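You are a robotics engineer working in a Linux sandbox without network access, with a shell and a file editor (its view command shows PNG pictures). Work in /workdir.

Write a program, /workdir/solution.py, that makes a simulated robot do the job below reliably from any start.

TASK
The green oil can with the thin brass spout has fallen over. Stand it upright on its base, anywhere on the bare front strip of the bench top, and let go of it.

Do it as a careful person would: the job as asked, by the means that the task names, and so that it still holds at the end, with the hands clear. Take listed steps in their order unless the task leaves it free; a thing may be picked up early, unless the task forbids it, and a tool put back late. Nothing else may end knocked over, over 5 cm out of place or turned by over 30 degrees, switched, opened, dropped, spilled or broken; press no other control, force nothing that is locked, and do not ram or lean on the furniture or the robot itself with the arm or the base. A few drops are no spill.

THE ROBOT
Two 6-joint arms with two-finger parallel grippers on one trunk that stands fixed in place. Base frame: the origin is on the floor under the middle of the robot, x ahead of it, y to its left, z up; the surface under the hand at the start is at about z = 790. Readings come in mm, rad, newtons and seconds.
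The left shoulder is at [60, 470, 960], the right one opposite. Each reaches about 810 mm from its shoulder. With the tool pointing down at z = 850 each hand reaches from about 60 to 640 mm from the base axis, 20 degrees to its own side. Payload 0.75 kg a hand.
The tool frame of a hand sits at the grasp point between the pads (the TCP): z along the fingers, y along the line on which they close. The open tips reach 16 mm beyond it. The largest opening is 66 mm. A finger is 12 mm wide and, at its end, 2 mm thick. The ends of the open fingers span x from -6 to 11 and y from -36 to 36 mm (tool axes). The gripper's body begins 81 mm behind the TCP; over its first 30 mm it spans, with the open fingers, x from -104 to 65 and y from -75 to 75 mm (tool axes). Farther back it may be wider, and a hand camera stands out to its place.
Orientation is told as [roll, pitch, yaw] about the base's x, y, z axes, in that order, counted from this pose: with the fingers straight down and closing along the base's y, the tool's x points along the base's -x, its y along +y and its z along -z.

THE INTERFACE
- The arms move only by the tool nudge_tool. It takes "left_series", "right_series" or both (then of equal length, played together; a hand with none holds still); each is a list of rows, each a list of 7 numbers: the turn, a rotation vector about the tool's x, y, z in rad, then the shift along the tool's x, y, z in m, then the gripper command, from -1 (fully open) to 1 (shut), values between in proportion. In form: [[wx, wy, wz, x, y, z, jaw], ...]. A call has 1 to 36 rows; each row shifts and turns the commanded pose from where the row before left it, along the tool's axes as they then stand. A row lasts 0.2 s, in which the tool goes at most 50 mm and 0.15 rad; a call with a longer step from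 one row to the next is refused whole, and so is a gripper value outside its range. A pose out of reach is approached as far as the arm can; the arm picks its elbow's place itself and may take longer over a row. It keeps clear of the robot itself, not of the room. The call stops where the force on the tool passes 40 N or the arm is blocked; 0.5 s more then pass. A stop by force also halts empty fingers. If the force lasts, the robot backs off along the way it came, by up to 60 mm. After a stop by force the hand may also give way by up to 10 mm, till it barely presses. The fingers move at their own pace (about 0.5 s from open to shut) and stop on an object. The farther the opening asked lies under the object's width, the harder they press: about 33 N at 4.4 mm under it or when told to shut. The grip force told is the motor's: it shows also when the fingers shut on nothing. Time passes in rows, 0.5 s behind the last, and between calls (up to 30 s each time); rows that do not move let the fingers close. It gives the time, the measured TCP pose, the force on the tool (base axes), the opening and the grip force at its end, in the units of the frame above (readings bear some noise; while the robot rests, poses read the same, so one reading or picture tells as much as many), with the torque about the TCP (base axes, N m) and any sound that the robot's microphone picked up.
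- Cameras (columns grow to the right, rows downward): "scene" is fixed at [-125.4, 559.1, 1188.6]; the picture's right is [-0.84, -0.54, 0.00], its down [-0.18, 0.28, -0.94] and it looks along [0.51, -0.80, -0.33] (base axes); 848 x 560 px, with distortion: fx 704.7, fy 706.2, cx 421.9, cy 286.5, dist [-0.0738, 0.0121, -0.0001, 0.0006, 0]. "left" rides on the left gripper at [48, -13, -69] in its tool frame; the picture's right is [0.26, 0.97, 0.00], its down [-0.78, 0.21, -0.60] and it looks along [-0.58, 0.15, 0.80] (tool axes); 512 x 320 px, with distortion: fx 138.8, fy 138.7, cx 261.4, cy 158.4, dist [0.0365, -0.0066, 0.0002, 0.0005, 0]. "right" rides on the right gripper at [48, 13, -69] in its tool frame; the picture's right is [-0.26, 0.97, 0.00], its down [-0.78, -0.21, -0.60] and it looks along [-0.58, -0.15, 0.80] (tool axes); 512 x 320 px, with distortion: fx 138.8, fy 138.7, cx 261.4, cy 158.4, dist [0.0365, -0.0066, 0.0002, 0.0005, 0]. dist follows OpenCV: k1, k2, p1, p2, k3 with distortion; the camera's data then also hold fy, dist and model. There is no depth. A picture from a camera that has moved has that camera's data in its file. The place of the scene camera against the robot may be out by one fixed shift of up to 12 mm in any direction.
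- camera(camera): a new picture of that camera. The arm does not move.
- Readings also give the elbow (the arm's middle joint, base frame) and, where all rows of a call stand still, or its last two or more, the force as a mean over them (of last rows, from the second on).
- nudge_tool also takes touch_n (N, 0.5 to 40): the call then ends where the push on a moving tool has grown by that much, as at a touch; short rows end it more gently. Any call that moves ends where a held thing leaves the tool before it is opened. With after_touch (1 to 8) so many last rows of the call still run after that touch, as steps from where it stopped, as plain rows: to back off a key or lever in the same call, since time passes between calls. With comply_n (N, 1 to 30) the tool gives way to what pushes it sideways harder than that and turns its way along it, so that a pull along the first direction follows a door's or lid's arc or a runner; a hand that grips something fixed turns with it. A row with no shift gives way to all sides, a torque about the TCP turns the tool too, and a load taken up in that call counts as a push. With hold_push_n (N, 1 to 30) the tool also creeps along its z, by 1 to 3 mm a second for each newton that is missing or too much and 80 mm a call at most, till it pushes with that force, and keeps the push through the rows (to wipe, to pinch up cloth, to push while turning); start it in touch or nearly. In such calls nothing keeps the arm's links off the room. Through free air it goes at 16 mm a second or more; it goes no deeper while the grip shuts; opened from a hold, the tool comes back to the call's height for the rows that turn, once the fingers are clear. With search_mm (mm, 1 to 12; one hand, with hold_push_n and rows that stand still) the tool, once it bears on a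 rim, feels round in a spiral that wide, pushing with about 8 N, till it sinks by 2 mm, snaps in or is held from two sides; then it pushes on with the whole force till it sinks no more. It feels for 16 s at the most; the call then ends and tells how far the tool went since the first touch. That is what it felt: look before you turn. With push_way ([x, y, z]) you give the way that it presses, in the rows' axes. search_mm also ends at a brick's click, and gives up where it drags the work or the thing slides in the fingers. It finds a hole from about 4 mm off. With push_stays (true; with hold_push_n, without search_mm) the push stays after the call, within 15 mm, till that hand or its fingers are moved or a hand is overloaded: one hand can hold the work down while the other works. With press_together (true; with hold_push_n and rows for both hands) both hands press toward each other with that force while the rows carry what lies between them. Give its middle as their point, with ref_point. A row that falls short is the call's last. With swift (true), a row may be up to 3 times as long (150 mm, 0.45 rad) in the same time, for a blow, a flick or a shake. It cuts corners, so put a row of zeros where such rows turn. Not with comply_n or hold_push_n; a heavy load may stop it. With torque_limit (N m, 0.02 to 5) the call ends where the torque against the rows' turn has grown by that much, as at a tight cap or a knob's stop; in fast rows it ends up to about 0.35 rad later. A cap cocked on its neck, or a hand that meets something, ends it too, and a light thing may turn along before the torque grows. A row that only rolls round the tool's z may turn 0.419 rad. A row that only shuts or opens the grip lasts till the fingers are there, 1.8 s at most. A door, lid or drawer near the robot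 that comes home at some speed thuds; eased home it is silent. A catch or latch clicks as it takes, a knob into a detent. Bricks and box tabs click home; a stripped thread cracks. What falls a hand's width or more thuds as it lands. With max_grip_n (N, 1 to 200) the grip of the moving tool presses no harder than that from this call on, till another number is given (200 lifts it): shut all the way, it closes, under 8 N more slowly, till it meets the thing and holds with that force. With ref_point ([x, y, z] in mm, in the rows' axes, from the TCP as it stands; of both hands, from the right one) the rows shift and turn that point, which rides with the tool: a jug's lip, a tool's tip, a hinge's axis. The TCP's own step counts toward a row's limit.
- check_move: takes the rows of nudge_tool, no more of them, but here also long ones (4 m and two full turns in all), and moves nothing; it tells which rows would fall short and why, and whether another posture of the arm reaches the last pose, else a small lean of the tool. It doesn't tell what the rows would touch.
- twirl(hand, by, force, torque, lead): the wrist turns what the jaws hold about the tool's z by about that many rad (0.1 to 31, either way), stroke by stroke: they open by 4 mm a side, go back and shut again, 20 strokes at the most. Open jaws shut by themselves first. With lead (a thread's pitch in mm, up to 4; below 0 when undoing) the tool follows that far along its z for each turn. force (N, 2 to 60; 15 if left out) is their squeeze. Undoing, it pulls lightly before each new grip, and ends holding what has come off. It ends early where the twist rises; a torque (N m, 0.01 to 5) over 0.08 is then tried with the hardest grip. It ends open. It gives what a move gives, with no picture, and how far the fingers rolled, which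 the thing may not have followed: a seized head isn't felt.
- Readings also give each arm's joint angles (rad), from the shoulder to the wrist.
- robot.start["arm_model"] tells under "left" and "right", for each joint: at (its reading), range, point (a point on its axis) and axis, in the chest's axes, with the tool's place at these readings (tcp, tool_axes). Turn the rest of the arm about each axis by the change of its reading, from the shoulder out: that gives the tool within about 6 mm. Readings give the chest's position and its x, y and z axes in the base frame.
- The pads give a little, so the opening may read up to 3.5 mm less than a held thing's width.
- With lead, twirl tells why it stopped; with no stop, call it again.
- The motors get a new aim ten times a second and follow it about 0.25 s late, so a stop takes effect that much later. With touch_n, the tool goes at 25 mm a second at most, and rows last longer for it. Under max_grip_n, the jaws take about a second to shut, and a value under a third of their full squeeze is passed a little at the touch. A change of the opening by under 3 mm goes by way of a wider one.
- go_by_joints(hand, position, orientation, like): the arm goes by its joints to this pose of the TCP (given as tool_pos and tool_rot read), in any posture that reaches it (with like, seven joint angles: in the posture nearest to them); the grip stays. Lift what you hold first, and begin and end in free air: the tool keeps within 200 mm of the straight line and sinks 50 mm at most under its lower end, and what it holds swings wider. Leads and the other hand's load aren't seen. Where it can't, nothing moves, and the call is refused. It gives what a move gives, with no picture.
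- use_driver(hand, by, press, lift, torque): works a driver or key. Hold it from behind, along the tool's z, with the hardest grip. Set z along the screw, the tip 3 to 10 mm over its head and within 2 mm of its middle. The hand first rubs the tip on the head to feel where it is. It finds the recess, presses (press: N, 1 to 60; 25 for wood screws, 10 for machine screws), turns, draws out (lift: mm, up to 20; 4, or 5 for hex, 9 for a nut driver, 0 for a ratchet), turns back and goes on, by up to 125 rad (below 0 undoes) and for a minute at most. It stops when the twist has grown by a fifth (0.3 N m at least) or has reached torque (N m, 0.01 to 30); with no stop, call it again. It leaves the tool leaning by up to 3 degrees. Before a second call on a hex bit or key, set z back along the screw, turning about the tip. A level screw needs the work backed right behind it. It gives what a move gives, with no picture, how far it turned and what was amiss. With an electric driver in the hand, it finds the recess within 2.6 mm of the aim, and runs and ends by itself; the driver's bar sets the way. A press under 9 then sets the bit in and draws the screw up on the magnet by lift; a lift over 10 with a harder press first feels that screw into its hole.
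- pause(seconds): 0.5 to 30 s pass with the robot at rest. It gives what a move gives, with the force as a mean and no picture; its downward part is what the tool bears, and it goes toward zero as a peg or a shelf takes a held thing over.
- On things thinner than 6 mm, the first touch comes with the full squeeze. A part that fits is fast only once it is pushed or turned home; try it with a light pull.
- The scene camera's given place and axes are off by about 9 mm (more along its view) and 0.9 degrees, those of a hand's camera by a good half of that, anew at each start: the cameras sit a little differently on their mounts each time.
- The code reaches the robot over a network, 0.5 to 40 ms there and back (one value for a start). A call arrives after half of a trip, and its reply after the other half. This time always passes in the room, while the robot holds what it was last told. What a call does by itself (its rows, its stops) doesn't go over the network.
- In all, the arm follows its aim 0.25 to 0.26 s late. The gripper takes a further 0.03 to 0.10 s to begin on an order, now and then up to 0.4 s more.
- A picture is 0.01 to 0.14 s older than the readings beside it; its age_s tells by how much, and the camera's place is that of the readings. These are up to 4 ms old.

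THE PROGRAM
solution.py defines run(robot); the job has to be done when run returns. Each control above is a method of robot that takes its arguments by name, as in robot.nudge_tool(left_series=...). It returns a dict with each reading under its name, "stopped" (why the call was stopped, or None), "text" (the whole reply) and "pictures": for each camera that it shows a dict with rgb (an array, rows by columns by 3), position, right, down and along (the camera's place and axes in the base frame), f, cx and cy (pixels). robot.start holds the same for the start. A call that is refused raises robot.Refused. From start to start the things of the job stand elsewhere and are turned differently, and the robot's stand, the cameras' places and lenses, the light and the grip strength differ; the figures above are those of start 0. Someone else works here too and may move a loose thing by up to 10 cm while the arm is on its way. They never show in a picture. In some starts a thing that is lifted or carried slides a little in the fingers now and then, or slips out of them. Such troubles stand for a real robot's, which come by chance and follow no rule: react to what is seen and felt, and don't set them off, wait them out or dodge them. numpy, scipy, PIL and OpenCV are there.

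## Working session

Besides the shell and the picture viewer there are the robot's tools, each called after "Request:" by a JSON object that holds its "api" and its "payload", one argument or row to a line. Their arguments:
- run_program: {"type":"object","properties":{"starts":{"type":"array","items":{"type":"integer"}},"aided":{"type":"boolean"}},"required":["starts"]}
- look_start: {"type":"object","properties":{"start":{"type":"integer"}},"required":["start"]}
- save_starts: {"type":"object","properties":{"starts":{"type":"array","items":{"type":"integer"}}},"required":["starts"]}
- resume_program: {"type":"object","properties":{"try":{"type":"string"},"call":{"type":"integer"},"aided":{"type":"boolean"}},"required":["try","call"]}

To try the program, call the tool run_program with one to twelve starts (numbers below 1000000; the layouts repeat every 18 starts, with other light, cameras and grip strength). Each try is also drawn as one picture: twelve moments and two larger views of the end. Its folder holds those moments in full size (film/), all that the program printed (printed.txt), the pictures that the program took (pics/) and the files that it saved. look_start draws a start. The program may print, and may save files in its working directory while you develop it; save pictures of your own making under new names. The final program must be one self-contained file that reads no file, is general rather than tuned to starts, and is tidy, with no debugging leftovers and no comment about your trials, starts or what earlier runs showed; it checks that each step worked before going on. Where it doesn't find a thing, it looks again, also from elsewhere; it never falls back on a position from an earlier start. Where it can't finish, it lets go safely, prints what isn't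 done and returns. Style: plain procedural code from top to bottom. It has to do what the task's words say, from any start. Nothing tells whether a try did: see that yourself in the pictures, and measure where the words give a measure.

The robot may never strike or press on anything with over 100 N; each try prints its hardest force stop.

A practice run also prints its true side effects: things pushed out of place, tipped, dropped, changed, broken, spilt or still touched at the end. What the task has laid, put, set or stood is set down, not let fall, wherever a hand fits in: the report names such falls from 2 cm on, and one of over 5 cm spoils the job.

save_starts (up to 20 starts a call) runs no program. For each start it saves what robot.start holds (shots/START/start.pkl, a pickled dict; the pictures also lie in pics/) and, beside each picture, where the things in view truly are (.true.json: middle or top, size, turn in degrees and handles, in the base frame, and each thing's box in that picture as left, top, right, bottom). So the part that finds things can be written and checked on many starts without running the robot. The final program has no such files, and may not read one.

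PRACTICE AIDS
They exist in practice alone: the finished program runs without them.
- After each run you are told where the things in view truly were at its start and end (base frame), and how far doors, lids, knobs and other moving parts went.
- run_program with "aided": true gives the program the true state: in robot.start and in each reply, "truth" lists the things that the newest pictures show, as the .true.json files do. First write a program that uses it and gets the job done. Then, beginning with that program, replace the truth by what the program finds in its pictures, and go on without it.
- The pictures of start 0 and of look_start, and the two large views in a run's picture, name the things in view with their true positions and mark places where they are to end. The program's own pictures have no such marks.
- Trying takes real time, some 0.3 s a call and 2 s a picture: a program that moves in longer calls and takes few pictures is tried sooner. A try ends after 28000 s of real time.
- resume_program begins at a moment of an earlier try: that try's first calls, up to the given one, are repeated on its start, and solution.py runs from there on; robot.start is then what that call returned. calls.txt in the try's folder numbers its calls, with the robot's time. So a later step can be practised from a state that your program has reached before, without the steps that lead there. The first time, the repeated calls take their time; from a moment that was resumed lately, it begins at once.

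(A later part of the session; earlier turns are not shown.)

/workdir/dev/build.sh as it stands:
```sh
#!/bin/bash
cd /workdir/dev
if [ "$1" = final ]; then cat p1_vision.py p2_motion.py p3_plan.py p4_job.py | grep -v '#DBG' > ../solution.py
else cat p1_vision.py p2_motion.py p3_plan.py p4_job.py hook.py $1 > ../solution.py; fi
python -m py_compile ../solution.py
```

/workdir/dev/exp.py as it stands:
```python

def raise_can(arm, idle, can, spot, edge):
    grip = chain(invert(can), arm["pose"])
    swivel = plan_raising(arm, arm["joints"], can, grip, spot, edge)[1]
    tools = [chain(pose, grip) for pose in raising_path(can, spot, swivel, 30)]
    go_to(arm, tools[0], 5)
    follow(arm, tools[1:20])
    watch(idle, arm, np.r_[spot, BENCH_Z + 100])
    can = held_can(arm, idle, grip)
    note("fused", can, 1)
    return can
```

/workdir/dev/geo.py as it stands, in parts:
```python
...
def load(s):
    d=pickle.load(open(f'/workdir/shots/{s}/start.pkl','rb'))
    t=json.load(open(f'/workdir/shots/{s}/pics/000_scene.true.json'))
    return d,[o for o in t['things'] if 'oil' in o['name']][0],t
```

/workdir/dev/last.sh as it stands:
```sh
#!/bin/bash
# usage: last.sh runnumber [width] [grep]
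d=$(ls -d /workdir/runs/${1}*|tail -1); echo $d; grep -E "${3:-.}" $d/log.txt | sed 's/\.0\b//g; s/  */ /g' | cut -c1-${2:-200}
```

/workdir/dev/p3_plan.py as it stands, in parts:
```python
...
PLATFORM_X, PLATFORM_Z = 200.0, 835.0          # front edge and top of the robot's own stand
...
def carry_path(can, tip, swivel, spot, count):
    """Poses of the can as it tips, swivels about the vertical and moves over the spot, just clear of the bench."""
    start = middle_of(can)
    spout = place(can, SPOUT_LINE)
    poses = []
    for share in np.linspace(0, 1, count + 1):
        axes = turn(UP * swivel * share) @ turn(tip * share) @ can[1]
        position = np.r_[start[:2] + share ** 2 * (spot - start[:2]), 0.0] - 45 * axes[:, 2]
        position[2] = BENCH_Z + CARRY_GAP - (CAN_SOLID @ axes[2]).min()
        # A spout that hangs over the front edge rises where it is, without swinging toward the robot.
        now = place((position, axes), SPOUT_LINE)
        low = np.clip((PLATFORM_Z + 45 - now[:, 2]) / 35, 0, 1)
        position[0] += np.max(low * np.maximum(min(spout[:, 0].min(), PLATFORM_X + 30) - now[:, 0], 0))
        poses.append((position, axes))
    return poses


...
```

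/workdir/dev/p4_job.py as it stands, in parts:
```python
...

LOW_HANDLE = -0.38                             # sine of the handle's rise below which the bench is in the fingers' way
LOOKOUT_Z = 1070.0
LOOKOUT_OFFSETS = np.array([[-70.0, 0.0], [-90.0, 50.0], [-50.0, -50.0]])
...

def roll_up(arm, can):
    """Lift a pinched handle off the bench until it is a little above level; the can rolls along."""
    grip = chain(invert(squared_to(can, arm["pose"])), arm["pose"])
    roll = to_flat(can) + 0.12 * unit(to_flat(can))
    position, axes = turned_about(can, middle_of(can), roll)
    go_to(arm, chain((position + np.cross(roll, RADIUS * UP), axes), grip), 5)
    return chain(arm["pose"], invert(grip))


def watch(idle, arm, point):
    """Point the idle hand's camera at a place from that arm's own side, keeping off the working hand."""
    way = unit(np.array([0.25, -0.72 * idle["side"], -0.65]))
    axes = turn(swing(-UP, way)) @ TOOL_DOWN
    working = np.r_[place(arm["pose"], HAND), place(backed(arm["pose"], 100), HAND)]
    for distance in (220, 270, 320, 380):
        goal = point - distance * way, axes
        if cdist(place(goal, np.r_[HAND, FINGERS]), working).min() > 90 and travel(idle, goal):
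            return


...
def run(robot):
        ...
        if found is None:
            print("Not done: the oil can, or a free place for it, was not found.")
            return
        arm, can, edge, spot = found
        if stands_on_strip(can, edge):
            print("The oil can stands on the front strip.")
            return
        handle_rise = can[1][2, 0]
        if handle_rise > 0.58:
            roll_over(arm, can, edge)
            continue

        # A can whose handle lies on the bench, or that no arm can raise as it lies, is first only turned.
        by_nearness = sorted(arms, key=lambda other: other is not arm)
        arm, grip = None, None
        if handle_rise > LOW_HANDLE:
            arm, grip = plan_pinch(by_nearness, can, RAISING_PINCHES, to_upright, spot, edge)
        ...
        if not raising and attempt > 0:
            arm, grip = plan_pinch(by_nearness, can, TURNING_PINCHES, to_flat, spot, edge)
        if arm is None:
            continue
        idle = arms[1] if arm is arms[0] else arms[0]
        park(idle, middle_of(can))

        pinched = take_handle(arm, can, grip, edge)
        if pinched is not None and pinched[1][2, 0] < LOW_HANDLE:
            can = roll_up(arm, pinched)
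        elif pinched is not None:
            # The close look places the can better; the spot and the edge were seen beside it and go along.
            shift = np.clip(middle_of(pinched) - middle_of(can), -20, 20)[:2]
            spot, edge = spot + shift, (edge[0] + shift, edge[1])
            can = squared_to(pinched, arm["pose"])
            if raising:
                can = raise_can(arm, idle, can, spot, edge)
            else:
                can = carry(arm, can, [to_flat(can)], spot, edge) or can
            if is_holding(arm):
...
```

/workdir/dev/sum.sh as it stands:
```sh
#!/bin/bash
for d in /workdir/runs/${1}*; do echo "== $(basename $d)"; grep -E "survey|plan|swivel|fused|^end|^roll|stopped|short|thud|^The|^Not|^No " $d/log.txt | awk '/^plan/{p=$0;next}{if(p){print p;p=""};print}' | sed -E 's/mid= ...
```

Request:
{"api": "run_program", "payload": {
  "starts": [8],
  "aided": true
}}

```text
start 8: the program ran to its end; ended at 55 s after 39 calls; force stops 0; side effects: none; picture: runs/018_start8/film.png
truly, at the start (base frame, mm): oil can middle [292.0, 190.0, 832.0], turned -82.0 degrees; assembly bench front strip top [360.0, -80.0, 790.0], turned -90.0 degrees; marker pen middle [360.0, -241.0, 799.0], turned -90.0 degrees; cap feed button middle [540.0, -145.0, 840.0], slid to -0.0 (shut 0.0, open 4.0); spring feed button middle [540.0, -197.0, 840.0], slid to -0.0 (shut 0.0, open 4.0); test button middle [540.0, -249.0, 840.0], slid to -0.0 (shut 0.0, open 4.0); belt switch middle [603.0, -145.0, 849.0], turned to 0.0 degrees (shut -50.0, open 50.0); air valve middle [603.0, -209.0, 849.0], turned to 90.0 degrees (shut 0.0, open 90.0); reset button middle [540.0, -301.0, 840.0], slid to -0.0 (shut 0.0, open 4.0); main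 switch middle [603.0, -273.0, 849.0], turned to 90.0 degrees (shut 0.0, open 90.0); emergency stop middle [598.0, -353.0, 862.0], slid to 0.0 (shut 0.0, open 8.0); fallen cylinder cap middle [666.0, 288.0, 795.0], turned -70.0 degrees; tester guard lid middle [724.0, -270.0, 849.0], turned to -0.0 degrees (shut 0.0, open 100.0)
truly, at the end (base frame, mm): oil can middle [323.0, 156.0, 883.0], turned 27.0 degrees; assembly bench front strip top [360.0, -80.0, 790.0], turned -90.0 degrees; fallen cylinder cap middle [666.0, 288.0, 795.0], turned -70.0 degrees; cap feed button middle [540.0, -145.0, 840.0], slid to -0.0 (shut 0.0, open 4.0); marker pen middle [360.0, -241.0, 799.0], turned -90.0 degrees; spring feed button middle [540.0, -197.0, 840.0], slid to -0.0 (shut 0.0, open 4.0); belt switch middle [603.0, -145.0, 849.0], turned to 0.0 degrees (shut -50.0, open 50.0); test button middle [540.0, -249.0, 840.0], slid to -0.0 (shut 0.0, open 4.0); air valve middle [603.0, -209.0, 849.0], turned to 90.0 degrees (shut 0.0, open 90.0); wide-bore cylinder body middle [772.0, 355.0, 829.0], turned -75.0 degrees; reset button middle [540.0, -301.0, 840.0], slid to -0.0 (shut 0.0, open 4.0)
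truly, parts that move: cap feed button slides from 0 (shut) to 4 (open) mm: -0 at the start, -0 to -0 on the way, -0 at the end; spring feed button slides from 0 (shut) to 4 (open) mm: -0 at the start, -0 to -0 on the way, -0 at the end; test button slides from 0 (shut) to 4 (open) mm: -0 at the start, -0 to -0 on the way, -0 at the end; belt switch turns from -50 (shut) to 50 (open) degrees: 0 at the start, 0 to 0 on the way, 0 at the end; air valve turns from 0 (shut) to 90 (open) degrees: 90 at the start, 90 to 90 on the way, 90 at the end; reset button slides from 0 (shut) to 4 (open) mm: -0 at the start, -0 to -0 on the way, -0 at the end; main switch turns from 0 (shut) to 90 (open) degrees: 90 at the start, 90 to 90 on the way, 90 at the end; emergency stop slides from 0 (shut) to 8 (open) mm: 0 at the start, 0 to 0 on the way, 0 at the end
The oil can stands on the front strip.
```

```bash
cd /workdir/dev; ./sum.sh 018
```

```text
== 018_start8
survey q=1.00 tilt=89 |plan left [0.79, 0.66, -0] 56 39 [ 69. 32. 100. -47. 55. 108.]|swivel 105 tip 90|fused q=1.00 tilt=8 |swivel 15 tip 8|fused q=1.00 tilt=2 |end q=0.85 tilt=9 |The oil can stands on the front strip.|0.87 0.72 0.58 0.43 
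```

```bash
cd /workdir/dev; sed -n 15,26p ../runs/017_start8/calls.txt | cut -c1-100; cat > exp_resume.py <<'E'

_run=run
def run(robot):
    d=_pk.load(open('/workdir/shots/START/start.pkl','rb'))
    r=dict(robot.start);r['pictures']={}
    for h in ('left','right'): r['pictures'][h]=robot.camera(camera=h)['pictures'][h]
    for k in d: r.setdefault(k,d[k])
    class R:
        start=r;Refused=robot.Refused
        def __getattr__(s,k): return getattr(robot,k)
    _run(R())
E
sed 's/START/8/' exp_resume.py > exp.py; ./build.sh exp.py
```

```text
15 25.3 s nudge_tool
16 29.4 s nudge_tool
17 30.7 s nudge_tool
18 35.3 s nudge_tool
19 37.0 s nudge_tool
20 40.0 s nudge_tool
21 40.0 s camera
22 47.4 s nudge_tool
23 47.5 s camera
24 48.9 s nudge_tool
25 49.9 s nudge_tool
26 49.9 s camera
```

Request:
{"api": "resume_program", "payload": {
  "try": "017_start8",
  "call": 19,
  "aided": true
}}

```text
start 8: the program ran to its end; ended at 162 s after 80 calls; force stops 0; side effects: none; picture: runs/019_start8/film.png
truly, at the start (base frame, mm): oil can middle [292.0, 190.0, 832.0], turned -82.0 degrees; assembly bench front strip top [360.0, -80.0, 790.0], turned -90.0 degrees; marker pen middle [360.0, -241.0, 799.0], turned -90.0 degrees; cap feed button middle [540.0, -145.0, 840.0], slid to -0.0 (shut 0.0, open 4.0); spring feed button middle [540.0, -197.0, 840.0], slid to -0.0 (shut 0.0, open 4.0); test button middle [540.0, -249.0, 840.0], slid to -0.0 (shut 0.0, open 4.0); belt switch middle [603.0, -145.0, 849.0], turned to 0.0 degrees (shut -50.0, open 50.0); air valve middle [603.0, -209.0, 849.0], turned to 90.0 degrees (shut 0.0, open 90.0); reset button middle [540.0, -301.0, 840.0], slid to -0.0 (shut 0.0, open 4.0); main switch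 middle [603.0, -273.0, 849.0], turned to 90.0 degrees (shut 0.0, open 90.0); emergency stop middle [598.0, -353.0, 862.0], slid to 0.0 (shut 0.0, open 8.0); fallen cylinder cap middle [666.0, 288.0, 795.0], turned -70.0 degrees; tester guard lid middle [724.0, -270.0, 849.0], turned to -0.0 degrees (shut 0.0, open 100.0)
truly, at the end (base frame, mm): oil can middle [285.0, 68.0, 883.0], turned 4.0 degrees; assembly bench front strip top [360.0, -80.0, 790.0], turned -90.0 degrees; marker pen middle [360.0, -241.0, 799.0], turned -90.0 degrees; fallen cylinder cap middle [666.0, 288.0, 795.0], turned -70.0 degrees; cap feed button middle [540.0, -145.0, 840.0], slid to -0.0 (shut 0.0, open 4.0); spring feed button middle [540.0, -197.0, 840.0], slid to -0.0 (shut 0.0, open 4.0); test button middle [540.0, -249.0, 840.0], slid to -0.0 (shut 0.0, open 4.0); belt switch middle [603.0, -145.0, 849.0], turned to 0.0 degrees (shut -50.0, open 50.0); reset button middle [540.0, -301.0, 840.0], slid to -0.0 (shut 0.0, open 4.0); air valve middle [603.0, -209.0, 849.0], turned to 90.0 degrees (shut 0.0, open 90.0); main switch middle [603.0, -273.0, 849.0], turned to 90.0 degrees (shut 0.0, open 90.0); spring shuttle middle [805.0, 136.0, 810.0], slid to 0.0 (shut 0.0, open 69.0)
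truly, parts that move: cap feed button slides from 0 (shut) to 4 (open) mm: -0 at the start, -0 to -0 on the way, -0 at the end; spring feed button slides from 0 (shut) to 4 (open) mm: -0 at the start, -0 to -0 on the way, -0 at the end; test button slides from 0 (shut) to 4 (open) mm: -0 at the start, -0 to -0 on the way, -0 at the end; belt switch turns from -50 (shut) to 50 (open) degrees: 0 at the start, 0 to 0 on the way, 0 at the end; air valve turns from 0 (shut) to 90 (open) degrees: 90 at the start, 90 to 90 on the way, 90 at the end; reset button slides from 0 (shut) to 4 (open) mm: -0 at the start, -0 to -0 on the way, -0 at the end; main switch turns from 0 (shut) to 90 (open) degrees: 90 at the start, 90 to 90 on the way, 90 at the end; emergency stop slides from 0 (shut) to 8 (open) mm: 0 at the start, 0 to 0 on the way, 0 at the end
The oil can stands on the front strip.
```

```bash
cd /workdir/dev; ./sum.sh 019;  ./last.sh 019 170 | sed -n '/^track/,$p' | sed -n 7,22p | sed 's/q=\[[^]]*\]//'
```

```text
== 019_start8
survey q=0.93 tilt=91 |survey q=0.95 tilt=91 |plan right [0.96, 0.3, -0] 58 95 [55. 51. 65. 28. 42. 2.]|swivel -45 tip 20|survey q=0.97 tilt=88 |plan left [-0.96, 0.3, -0] 48 38 [ 71. 38. 82. -18. 59. -105.]|swivel 105 tip 89|fused q=1.00 tilt=6 |swivel 0 tip 6|fused q=1.00 tilt=2 |end q=0.91 tilt=9 |The oil can stands on the front strip.|0.95 0.79 0.73 0.63 0.90 0.96 0.82 0.70 
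track q=0.73 mid=[332.5 137.9 816. ] tilt=93 err=[-5.6 3.7 -5.6] [-3.4 -6.2 8.6]
 t=62.8 n=5 r p=[358. 64.3 819.4] lag=[-0.8 2.7 0.5] F=[-10, -15.9, 3.2] w=20.6/0.1  ([295, 129, 840], -54, 91, 799)
track q=0.63 mid=[331.2 138.9 816.1] tilt=94 err=[-6.9 4.7 -5.4] [-3.4 -6.2 8.6]
 t=64.7 n=6 r p=[358.1 77.4 806.6] lag=[-3.3 1.8 -5. ] F=[-9.6, -18.6, 7.9] w=20.4/0.1  ([295, 129, 840], -54, 91, 799)
 t=65.8 n=3 r p=[358.2 78.4 806.2] lag=[ -5.9 -1.1 -10.9] F=[-6.6, -12.5, 8.9] w=20.4/0.1  ([295, 129, 840], -54, 91, 799)
 t=67 n=3 r p=[358.4 78.3 806. ] lag=[ -7.1 -4.7 -16.5] F=[6.3, 5.7, 13.8] w=19.7/0  ([295, 129, 840], -54, 91, 799)
 t=68.3 n=3 r p=[358. 76.7 802.5] lag=[ -6.7 -3.1 -13. ] F=[4.7, 3.8, 10.6] w=3.4/32.8  ([296, 127, 841], -54, 91, 798)
swivel -45 tip 20
 t=71.2 n=10 r p=[352.1 70.4 814.6] lag=[ 2.9 9.3 38.4] F=[0.3, 1.1, -13] w=3.2/33.1  ([286, 123, 844], -53, 90, 810)
 t=73.4 n=8 r p=[358.6 77.9 843.2] lag=[ 3.1 5.1 36.2] F=[11.2, 16.3, -9.7] w=3.4/33.1  ([292, 129, 874], -52, 93, 839)
 t=76.8 n=14 r p=[274.1 25.2 866.8] lag=[ 0.4 6.3 31.4] F=[2.4, 2.7, -13.2] w=3.4/32.9  ([260, 112, 852], -97, 88, 852)
 t=78.1 n=4 r p=[274.1 23. 854. ] lag=[-0. 0.8 0.6] F=[0.2, 0.3, 1.9] w=3.4/33.3  ([260, 109, 837], -97, 88, 839)
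 t=78.9 n=1 r p=[274.4 23.5 849.8] lag=[-0.3 0.3 0.8] F=[0.1, 1.7, 1.8] w=3.4/32.8  ([260, 110, 833], -97, 88, 835)
 t=79.6 n=1 r p=[274.6 24. 847.6] lag=[-0.5 -0.2 -1. ] F=[-0.7, 2, 3.2] w=3.4/32.3  ([261, 110, 831], -97, 88, 833)
 t=80.3 n=1 r p=[275. 24.4 845.5] lag=[-0.9 -0.6 -2.9] F=[-0.4, 3.4, 3.8] w=3.2/32.8  ([261, 111, 831], -97, 88, 831)
 t=81.1 n=1 r p=[275.3 25. 842. ] lag=[-1.2 -1.2 -3.4] F=[0.3, 1, 5] w=3.1/32.5  ([262, 111, 830], -97, 90, 828)
```

```bash
cd /workdir/dev; python - <<'E'
s=open('p4_job.py').read()
s=s[:s.index("def roll_up")]+s[s.index("def watch(idle"):]
s=s.replace('''        if pinched is not None and pinched[1][2, 0] < LOW_HANDLE:
            can = roll_up(arm, pinched)
        elif pinched is not None:
''','''        if pinched is not None:
''')
s=s.replace("LOW_HANDLE = -0.38                             # sine of the handle's rise below which the bench is in the fingers' way\n","LOW_HANDLE, HIGH_HANDLE = -0.35, 0.58          # sines of the handle's rise between which it is pinched to raise the can\n")
s=s.replace("handle_rise > 0.58","handle_rise > HIGH_HANDLE")
open('p4_job.py','w').write(s)
s=open('p3_plan.py').read()
s=s.replace("(PLATFORM_Z + 45 - now[:, 2]) / 35","(PLATFORM_Z + 55 - now[:, 2]) / 35")
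open('p3_plan.py','w').write(s)
E
./build.sh
```

```text
(no output)
```

Request:
{"api": "run_program", "payload": {
  "starts": [16,17,25,100,101,102],
  "aided": true
}}

```text
start 16: the program ran to its end; ended at 60 s after 36 calls; force stops 0; side effects: none; picture: runs/020_start16/film.png
truly, at the start (base frame, mm): oil can middle [292.0, 90.0, 832.0], turned -82.0 degrees; assembly bench front strip top [360.0, -180.0, 790.0], turned -90.0 degrees; marker pen middle [360.0, -367.0, 799.0], turned -90.0 degrees; cap feed button middle [540.0, -245.0, 840.0], slid to -0.0 (shut 0.0, open 4.0); spring feed button middle [540.0, -297.0, 840.0], slid to -0.0 (shut 0.0, open 4.0); test button middle [540.0, -349.0, 840.0], slid to -0.0 (shut 0.0, open 4.0); reset button middle [540.0, -401.0, 840.0], slid to -0.0 (shut 0.0, open 4.0); belt switch middle [603.0, -245.0, 849.0], turned to 0.0 degrees (shut -50.0, open 50.0); air valve middle [603.0, -309.0, 849.0], turned to 90.0 degrees (shut 0.0, open 90.0); main switch middle [603.0, -373.0, 849.0], turned to 90.0 degrees (shut 0.0, open 90.0); emergency stop middle [598.0, -453.0, 862.0], slid to 0.0 (shut 0.0, open 8.0); fallen cylinder cap middle [667.0, 188.0, 795.0], turned -70.0 degrees
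truly, at the end (base frame, mm): oil can middle [390.0, 76.0, 883.0], turned -151.0 degrees; assembly bench front strip top [360.0, -180.0, 790.0], turned -90.0 degrees; belt switch middle [603.0, -245.0, 849.0], turned to 0.0 degrees (shut -50.0, open 50.0); marker pen middle [360.0, -367.0, 799.0], turned -90.0 degrees; air valve middle [603.0, -309.0, 849.0], turned to 90.0 degrees (shut 0.0, open 90.0); fallen cylinder cap middle [667.0, 188.0, 795.0], turned -70.0 degrees; main switch middle [603.0, -373.0, 849.0], turned to 90.0 degrees (shut 0.0, open 90.0)
truly, parts that move: cap feed button slides from 0 (shut) to 4 (open) mm: -0 at the start, -0 to -0 on the way, -0 at the end; spring feed button slides from 0 (shut) to 4 (open) mm: -0 at the start, -0 to -0 on the way, -0 at the end; test button slides from 0 (shut) to 4 (open) mm: -0 at the start, -0 to -0 on the way, -0 at the end; reset button slides from 0 (shut) to 4 (open) mm: -0 at the start, -0 to -0 on the way, -0 at the end; belt switch turns from -50 (shut) to 50 (open) degrees: 0 at the start, 0 to 0 on the way, 0 at the end; air valve turns from 0 (shut) to 90 (open) degrees: 90 at the start, 90 to 90 on the way, 90 at the end; main switch turns from 0 (shut) to 90 (open) degrees: 90 at the start, 90 to 90 on the way, 90 at the end; emergency stop slides from 0 (shut) to 8 (open) mm: 0 at the start, 0 to 0 on the way, 0 at the end
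The oil can stands on the front strip.

start 17: the program ran to its end; ended at 56 s after 36 calls; force stops 0; side effects: none; picture: runs/020_start17/film.png
truly, at the start (base frame, mm): oil can middle [342.0, 140.0, 832.0], turned -82.0 degrees; assembly bench front strip top [410.0, -130.0, 790.0], turned -90.0 degrees; marker pen middle [410.0, -272.0, 799.0], turned -90.0 degrees; cap feed button middle [590.0, -195.0, 840.0], slid to -0.0 (shut 0.0, open 4.0); spring feed button middle [590.0, -247.0, 840.0], slid to -0.0 (shut 0.0, open 4.0); test button middle [590.0, -299.0, 840.0], slid to -0.0 (shut 0.0, open 4.0); belt switch middle [653.0, -195.0, 849.0], turned to 0.0 degrees (shut -50.0, open 50.0); reset button middle [590.0, -351.0, 840.0], slid to -0.0 (shut 0.0, open 4.0); air valve middle [653.0, -259.0, 849.0], turned to 90.0 degrees (shut 0.0, open 90.0); main switch middle [653.0, -323.0, 849.0], turned to 90.0 degrees (shut 0.0, open 90.0)
truly, at the end (base frame, mm): oil can middle [426.0, 98.0, 883.0], turned 139.0 degrees; assembly bench front strip top [410.0, -130.0, 790.0], turned -90.0 degrees; marker pen middle [410.0, -272.0, 799.0], turned -90.0 degrees; test button middle [590.0, -299.0, 840.0], slid to -0.0 (shut 0.0, open 4.0); spring feed button middle [590.0, -247.0, 840.0], slid to -0.0 (shut 0.0, open 4.0); reset button middle [590.0, -351.0, 840.0], slid to -0.0 (shut 0.0, open 4.0); cap feed button middle [590.0, -195.0, 840.0], slid to -0.0 (shut 0.0, open 4.0); air valve middle [653.0, -259.0, 849.0], turned to 90.0 degrees (shut 0.0, open 90.0); main switch middle [653.0, -323.0, 849.0], turned to 90.0 degrees (shut 0.0, open 90.0); emergency stop middle [648.0, -403.0, 862.0], slid to 0.0 (shut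 0.0, open 8.0); belt switch middle [653.0, -195.0, 849.0], turned to 0.0 degrees (shut -50.0, open 50.0); fallen cylinder cap middle [716.0, 238.0, 795.0], turned -70.0 degrees
truly, parts that move: cap feed button slides from 0 (shut) to 4 (open) mm: -0 at the start, -0 to -0 on the way, -0 at the end; spring feed button slides from 0 (shut) to 4 (open) mm: -0 at the start, -0 to -0 on the way, -0 at the end; test button slides from 0 (shut) to 4 (open) mm: -0 at the start, -0 to -0 on the way, -0 at the end; belt switch turns from -50 (shut) to 50 (open) degrees: 0 at the start, 0 to 0 on the way, 0 at the end; reset button slides from 0 (shut) to 4 (open) mm: -0 at the start, -0 to -0 on the way, -0 at the end; air valve turns from 0 (shut) to 90 (open) degrees: 90 at the start, 90 to 90 on the way, 90 at the end; main switch turns from 0 (shut) to 90 (open) degrees: 90 at the start, 90 to 90 on the way, 90 at the end; emergency stop slides from 0 (shut) to 8 (open) mm: 0 at the start, 0 to 0 on the way, 0 at the end
The oil can stands on the front strip.

start 25: the program ran to its end; ended at 102 s after 63 calls; force stops 1, the hardest at 40 N; side effects: none; picture: runs/020_start25/film.png
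truly, at the start (base frame, mm): oil can middle [339.0, 176.0, 799.0], turned -86.0 degrees; assembly bench front strip top [410.0, -130.0, 790.0], turned -90.0 degrees; marker pen middle [410.0, -50.0, 799.0], turned -89.0 degrees; cap feed button middle [590.0, -195.0, 840.0], slid to -0.0 (shut 0.0, open 4.0); spring feed button middle [590.0, -247.0, 840.0], slid to -0.0 (shut 0.0, open 4.0)
truly, at the end (base frame, mm): oil can middle [382.0, 132.0, 883.0], turned 19.0 degrees; assembly bench front strip top [410.0, -130.0, 790.0], turned -90.0 degrees; marker pen middle [410.0, -50.0, 799.0], turned -89.0 degrees; fallen cylinder cap middle [717.0, 238.0, 795.0], turned -70.0 degrees; cap feed button middle [590.0, -195.0, 840.0], slid to -0.0 (shut 0.0, open 4.0); spring feed button middle [590.0, -247.0, 840.0], slid to -0.0 (shut 0.0, open 4.0); wide-bore cylinder body middle [823.0, 305.0, 829.0], turned -75.0 degrees; air valve middle [653.0, -259.0, 849.0], turned to 90.0 degrees (shut 0.0, open 90.0); spring shuttle middle [855.0, 86.0, 810.0], slid to 0.0 (shut 0.0, open 69.0)
truly, parts that move: cap feed button slides from 0 (shut) to 4 (open) mm: -0 at the start, -0 to -0 on the way, -0 at the end; spring feed button slides from 0 (shut) to 4 (open) mm: -0 at the start, -0 to -0 on the way, -0 at the end; test button slides from 0 (shut) to 4 (open) mm: -0 at the start, -0 to -0 on the way, -0 at the end; reset button slides from 0 (shut) to 4 (open) mm: -0 at the start, -0 to -0 on the way, -0 at the end; air valve turns from 0 (shut) to 90 (open) degrees: 90 at the start, 90 to 90 on the way, 90 at the end; main switch turns from 0 (shut) to 90 (open) degrees: 90 at the start, 90 to 90 on the way, 90 at the end; emergency stop slides from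 0 (shut) to 8 (open) mm: 0 at the start, 0 to 0 on the way, 0 at the end; belt switch turns from -50 (shut) to 50 (open) degrees: 0 at the start, 0 to 0 on the way, 0 at the end
The oil can stands on the front strip.

start 100: the program ran to its end; ended at 61 s after 41 calls; force stops 0; side effects: none; picture: runs/020_start100/film.png
truly, at the start (base frame, mm): oil can middle [292.0, 190.0, 832.0], turned -82.0 degrees; assembly bench front strip top [360.0, -80.0, 790.0], turned -90.0 degrees; marker pen middle [360.0, 15.0, 799.0], turned -90.0 degrees; cap feed button middle [540.0, -145.0, 840.0], slid to -0.0 (shut 0.0, open 4.0); spring feed button middle [540.0, -197.0, 840.0], slid to -0.0 (shut 0.0, open 4.0); test button middle [540.0, -249.0, 840.0], slid to -0.0 (shut 0.0, open 4.0); belt switch middle [603.0, -145.0, 849.0], turned to 0.0 degrees (shut -50.0, open 50.0); reset button middle [540.0, -301.0, 840.0], slid to -0.0 (shut 0.0, open 4.0); air valve middle [603.0, -209.0, 849.0], turned to 90.0 degrees (shut 0.0, open 90.0); main switch middle [603.0, -273.0, 849.0], turned to 90.0 degrees (shut 0.0, open 90.0); emergency stop middle [598.0, -353.0, 862.0], slid to 0.0 (shut 0.0, open 8.0); fallen cylinder cap middle [667.0, 288.0, 795.0], turned -70.0 degrees; tester guard lid middle [724.0, -270.0, 849.0], turned to -0.0 degrees (shut 0.0, open 100.0); wide-bore cylinder body middle [547.0, -452.0, 806.0], turned -90.0 degrees
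truly, at the end (base frame, mm): oil can middle [318.0, 175.0, 883.0], turned 6.0 degrees; assembly bench front strip top [360.0, -80.0, 790.0], turned -90.0 degrees; marker pen middle [360.0, 15.0, 799.0], turned -90.0 degrees; fallen cylinder cap middle [667.0, 288.0, 795.0], turned -70.0 degrees; cap feed button middle [540.0, -145.0, 840.0], slid to -0.0 (shut 0.0, open 4.0); spring feed button middle [540.0, -197.0, 840.0], slid to -0.0 (shut 0.0, open 4.0); belt switch middle [603.0, -145.0, 849.0], turned to 0.0 degrees (shut -50.0, open 50.0); wide-bore cylinder body middle [773.0, 355.0, 829.0], turned -75.0 degrees; test button middle [540.0, -249.0, 840.0], slid to -0.0 (shut 0.0, open 4.0); air valve middle [603.0, -209.0, 849.0], turned to 90.0 degrees (shut 0.0, open 90.0); reset button middle [540.0, -301.0, 840.0], slid to -0.0 (shut 0.0, open 4.0); spring shuttle middle [805.0, 136.0, 810.0], slid to 0.0 (shut 0.0, open 69.0)
truly, parts that move: cap feed button slides from 0 (shut) to 4 (open) mm: -0 at the start, -0 to -0 on the way, -0 at the end; spring feed button slides from 0 (shut) to 4 (open) mm: -0 at the start, -0 to -0 on the way, -0 at the end; test button slides from 0 (shut) to 4 (open) mm: -0 at the start, -0 to -0 on the way, -0 at the end; belt switch turns from -50 (shut) to 50 (open) degrees: 0 at the start, 0 to 0 on the way, 0 at the end; reset button slides from 0 (shut) to 4 (open) mm: -0 at the start, -0 to -0 on the way, -0 at the end; air valve turns from 0 (shut) to 90 (open) degrees: 90 at the start, 90 to 90 on the way, 90 at the end; main switch turns from 0 (shut) to 90 (open) degrees: 90 at the start, 90 to 90 on the way, 90 at the end; emergency stop slides from 0 (shut) to 8 (open) mm: 0 at the start, 0 to 0 on the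 way, 0 at the end
The oil can stands on the front strip.

start 101: the program ran to its end; ended at 58 s after 40 calls; force stops 0; side effects: none; picture: runs/020_start101/film.png
truly, at the start (base frame, mm): oil can middle [292.0, 190.0, 832.0], turned -82.0 degrees; assembly bench front strip top [360.0, -80.0, 790.0], turned -90.0 degrees; marker pen middle [300.0, -82.0, 799.0], turned -90.0 degrees; cap feed button middle [540.0, -145.0, 840.0], slid to -0.0 (shut 0.0, open 4.0); spring feed button middle [540.0, -197.0, 840.0], slid to -0.0 (shut 0.0, open 4.0); test button middle [540.0, -249.0, 840.0], slid to -0.0 (shut 0.0, open 4.0); belt switch middle [603.0, -145.0, 849.0], turned to 0.0 degrees (shut -50.0, open 50.0); reset button middle [540.0, -301.0, 840.0], slid to -0.0 (shut 0.0, open 4.0); air valve middle [603.0, -209.0, 849.0], turned to 90.0 degrees (shut 0.0, open 90.0); main switch middle [603.0, -273.0, 849.0], turned to 90.0 degrees (shut 0.0, open 90.0); emergency stop middle [598.0, -353.0, 862.0], slid to 0.0 (shut 0.0, open 8.0); tester guard lid middle [724.0, -270.0, 849.0], turned to -0.0 degrees (shut 0.0, open 100.0)
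truly, at the end (base frame, mm): oil can middle [305.0, 168.0, 883.0], turned 10.0 degrees; assembly bench front strip top [360.0, -80.0, 790.0], turned -90.0 degrees; marker pen middle [300.0, -82.0, 799.0], turned -90.0 degrees; fallen cylinder cap middle [667.0, 288.0, 795.0], turned -70.0 degrees; spring feed button middle [540.0, -197.0, 840.0], slid to -0.0 (shut 0.0, open 4.0); test button middle [540.0, -249.0, 840.0], slid to -0.0 (shut 0.0, open 4.0); wide-bore cylinder body middle [773.0, 355.0, 829.0], turned -75.0 degrees
truly, parts that move: cap feed button slides from 0 (shut) to 4 (open) mm: -0 at the start, -0 to -0 on the way, -0 at the end; spring feed button slides from 0 (shut) to 4 (open) mm: -0 at the start, -0 to -0 on the way, -0 at the end; test button slides from 0 (shut) to 4 (open) mm: -0 at the start, -0 to -0 on the way, -0 at the end; belt switch turns from -50 (shut) to 50 (open) degrees: 0 at the start, 0 to 0 on the way, 0 at the end; reset button slides from 0 (shut) to 4 (open) mm: -0 at the start, -0 to -0 on the way, -0 at the end; air valve turns from 0 (shut) to 90 (open) degrees: 90 at the start, 90 to 90 on the way, 90 at the end; main switch turns from 0 (shut) to 90 (open) degrees: 90 at the start, 90 to 90 on the way, 90 at the end; emergency stop slides from 0 (shut) to 8 (open) mm: 0 at the start, 0 to 0 on the way, 0 at the end
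The oil can stands on the front strip.

start 102: the program ran to its end; ended at 60 s after 41 calls; force stops 0; side effects: none; picture: runs/020_start102/film.png
truly, at the start (base frame, mm): oil can middle [342.0, 140.0, 832.0], turned -82.0 degrees; assembly bench front strip top [410.0, -130.0, 790.0], turned -90.0 degrees; marker pen middle [410.0, -82.0, 799.0], turned -90.0 degrees; fallen cylinder cap middle [716.0, 238.0, 795.0], turned -70.0 degrees; cap feed button middle [590.0, -195.0, 840.0], slid to -0.0 (shut 0.0, open 4.0); spring feed button middle [590.0, -247.0, 840.0], slid to -0.0 (shut 0.0, open 4.0); test button middle [590.0, -299.0, 840.0], slid to -0.0 (shut 0.0, open 4.0); belt switch middle [653.0, -195.0, 849.0], turned to 0.0 degrees (shut -50.0, open 50.0)
truly, at the end (base frame, mm): oil can middle [374.0, 101.0, 883.0], turned 5.0 degrees; assembly bench front strip top [410.0, -130.0, 790.0], turned -90.0 degrees; marker pen middle [410.0, -82.0, 799.0], turned -90.0 degrees; fallen cylinder cap middle [716.0, 238.0, 795.0], turned -70.0 degrees; cap feed button middle [590.0, -195.0, 840.0], slid to -0.0 (shut 0.0, open 4.0); spring feed button middle [590.0, -247.0, 840.0], slid to -0.0 (shut 0.0, open 4.0); belt switch middle [653.0, -195.0, 849.0], turned to 0.0 degrees (shut -50.0, open 50.0); wide-bore cylinder body middle [822.0, 305.0, 829.0], turned -75.0 degrees; spring shuttle middle [855.0, 86.0, 810.0], slid to 0.0 (shut 0.0, open 69.0)
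truly, parts that move: cap feed button slides from 0 (shut) to 4 (open) mm: -0 at the start, -0 to -0 on the way, -0 at the end; spring feed button slides from 0 (shut) to 4 (open) mm: -0 at the start, -0 to -0 on the way, -0 at the end; test button slides from 0 (shut) to 4 (open) mm: -0 at the start, -0 to -0 on the way, -0 at the end; belt switch turns from -50 (shut) to 50 (open) degrees: 0 at the start, 0 to 0 on the way, 0 at the end; reset button slides from 0 (shut) to 4 (open) mm: -0 at the start, -0 to -0 on the way, -0 at the end; air valve turns from 0 (shut) to 90 (open) degrees: 90 at the start, 90 to 90 on the way, 90 at the end; main switch turns from 0 (shut) to 90 (open) degrees: 90 at the start, 90 to 90 on the way, 90 at the end; emergency stop slides from 0 (shut) to 8 (open) mm: 0 at the start, 0 to 0 on the way, 0 at the end
The oil can stands on the front strip.
```

```bash
cd /workdir/dev; ./sum.sh 020
```

```text
== 020_start100
survey q=0.99 tilt=86 |plan left [0.79, 0.66, -0] 55 39 [ 70. 31. 102. -45. 52. 105.]|swivel 105 tip 89|fused q=1.00 tilt=6 |swivel 0 tip 6|fused q=1.00 tilt=2 |end q=0.90 tilt=1 |The oil can stands on the front strip.|0.85 0.74 0.63 0.47 
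== 020_start101
survey q=0.99 tilt=88 |plan left [0.79, 0.66, -0] 57 39 [ 69. 34. 95. -44. 58. 109.]|swivel 105 tip 89|fused q=1.00 tilt=9 |swivel 0 tip 9|fused q=1.00 tilt=2 |end q=0.91 tilt=2 |The oil can stands on the front strip.|0.85 0.65 0.54 0.45 
== 020_start102
survey q=0.98 tilt=89 |plan left [0.79, 0.66, 0.16] 54 40 [ 65. 37. 92. -50. 44. 108.]|swivel 90 tip 90|fused q=1.00 tilt=13 |swivel None tip 13|swivel 0 tip 9|fused q=1.00 tilt=4 |end q=0.87 tilt=2 |The oil can stands on the front strip.|0.87 0.69 0.54 0.43 
== 020_start16
survey q=0.99 tilt=88 |plan right [0.79, 0.66, -0] 47 43 [ 71. 38. 89. -47. 42. 99.]|swivel -60 tip 89|fused q=1.00 tilt=7 |swivel 0 tip 7|fused q=1.00 tilt=2 |end q=0.90 tilt=1 |The oil can stands on the front strip.|0.87 0.74 0.57 0.40 
== 020_start17
survey q=0.96 tilt=86 |plan left [0.75, 0.73, -0] 64 32 [ 66. 40. 86. -46. 56. 98.]|swivel -120 tip 91|fused q=1.00 tilt=3 |end q=0.80 tilt=1 |The oil can stands on the front strip.|0.81 0.65 0.53 0.33 
== 020_start25
survey q=0.83 tilt=96 |roll q=0.63 tilt=89 | t=15.1 n=6 l stopped in row 3 (left hand): the force on the tool passed its limit at 40 N (the readings are f|survey q=0.89 tilt=89 |roll q=0.64 tilt=89 |survey q=0.96 tilt=91 |roll q=0.70 tilt=88 |survey q=0.98 tilt=86 |plan left [0.75, 0.73, -0] 64 42 [ 63. 31. 100. -56. 42. 120.]|swivel 75 tip 92|fused q=1.00 tilt=7 |swivel 15 tip 7|fused q=1.00 tilt=2 |end q=0.94 tilt=3 |The oil can stands on the front strip.|0.85 0.69 0.51 0.33 
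```

```bash
cd /workdir/dev; ls; wc -l p*.py hook.py; cat build.sh; cat sum.sh last.sh
```

```text
S.npy
bak1
build.sh
c1.txt
c2.txt
calib_can.py
calib_fing.py
clear.py
exp.py
exp_rel.py
exp_resume.py
exp_tip.py
film.png
geo.py
hook.py
kin.py
last.sh
m.png
m_crop.png
m_left.png
m_rect.png
m_scene.png
mont.py
ovl.py
p1_vision.py
p2_motion.py
p3_plan.py
p4_job.py
pics.py
rect.py
seg.py
sum.sh
test_cover.py
test_find.py
test_map.py
test_plan.py
test_surv.py
  434 p1_vision.py
  163 p2_motion.py
  185 p3_plan.py
  276 p4_job.py
    7 pics.py
   38 hook.py
 1103 total
#!/bin/bash
cd /workdir/dev
if [ "$1" = final ]; then cat p1_vision.py p2_motion.py p3_plan.py p4_job.py | grep -v '#DBG' > ../solution.py
else cat p1_vision.py p2_motion.py p3_plan.py p4_job.py hook.py $1 > ../solution.py; fi
python -m py_compile ../solution.py
#!/bin/bash
for d in /workdir/runs/${1}*; do echo "== $(basename $d)"; grep -E "survey|plan|swivel|fused|^end|^roll|stopped|short|thud|^The|^Not|^No " $d/log.txt | awk '/^plan/{p=$0;next}{if(p){print p;p=""};print}' | sed -E 's/mid=\[[^]]*\] //; s/ +/ /g; s/\.0\b//g; s/err=.*//; s/ p=\[.*q=\[[^]]*\]//' | cut -c1-${2:-110} | tr '\n' '|'; grep -E "^track" $d/log.txt | cut -c9-12 | tr '\n' ' '; echo; done
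#!/bin/bash
# usage: last.sh runnumber [width] [grep]
d=$(ls -d /workdir/runs/${1}*|tail -1); echo $d; grep -E "${3:-.}" $d/log.txt | sed 's/\.0\b//g; s/  */ /g' | cut -c1-${2:-200}
```

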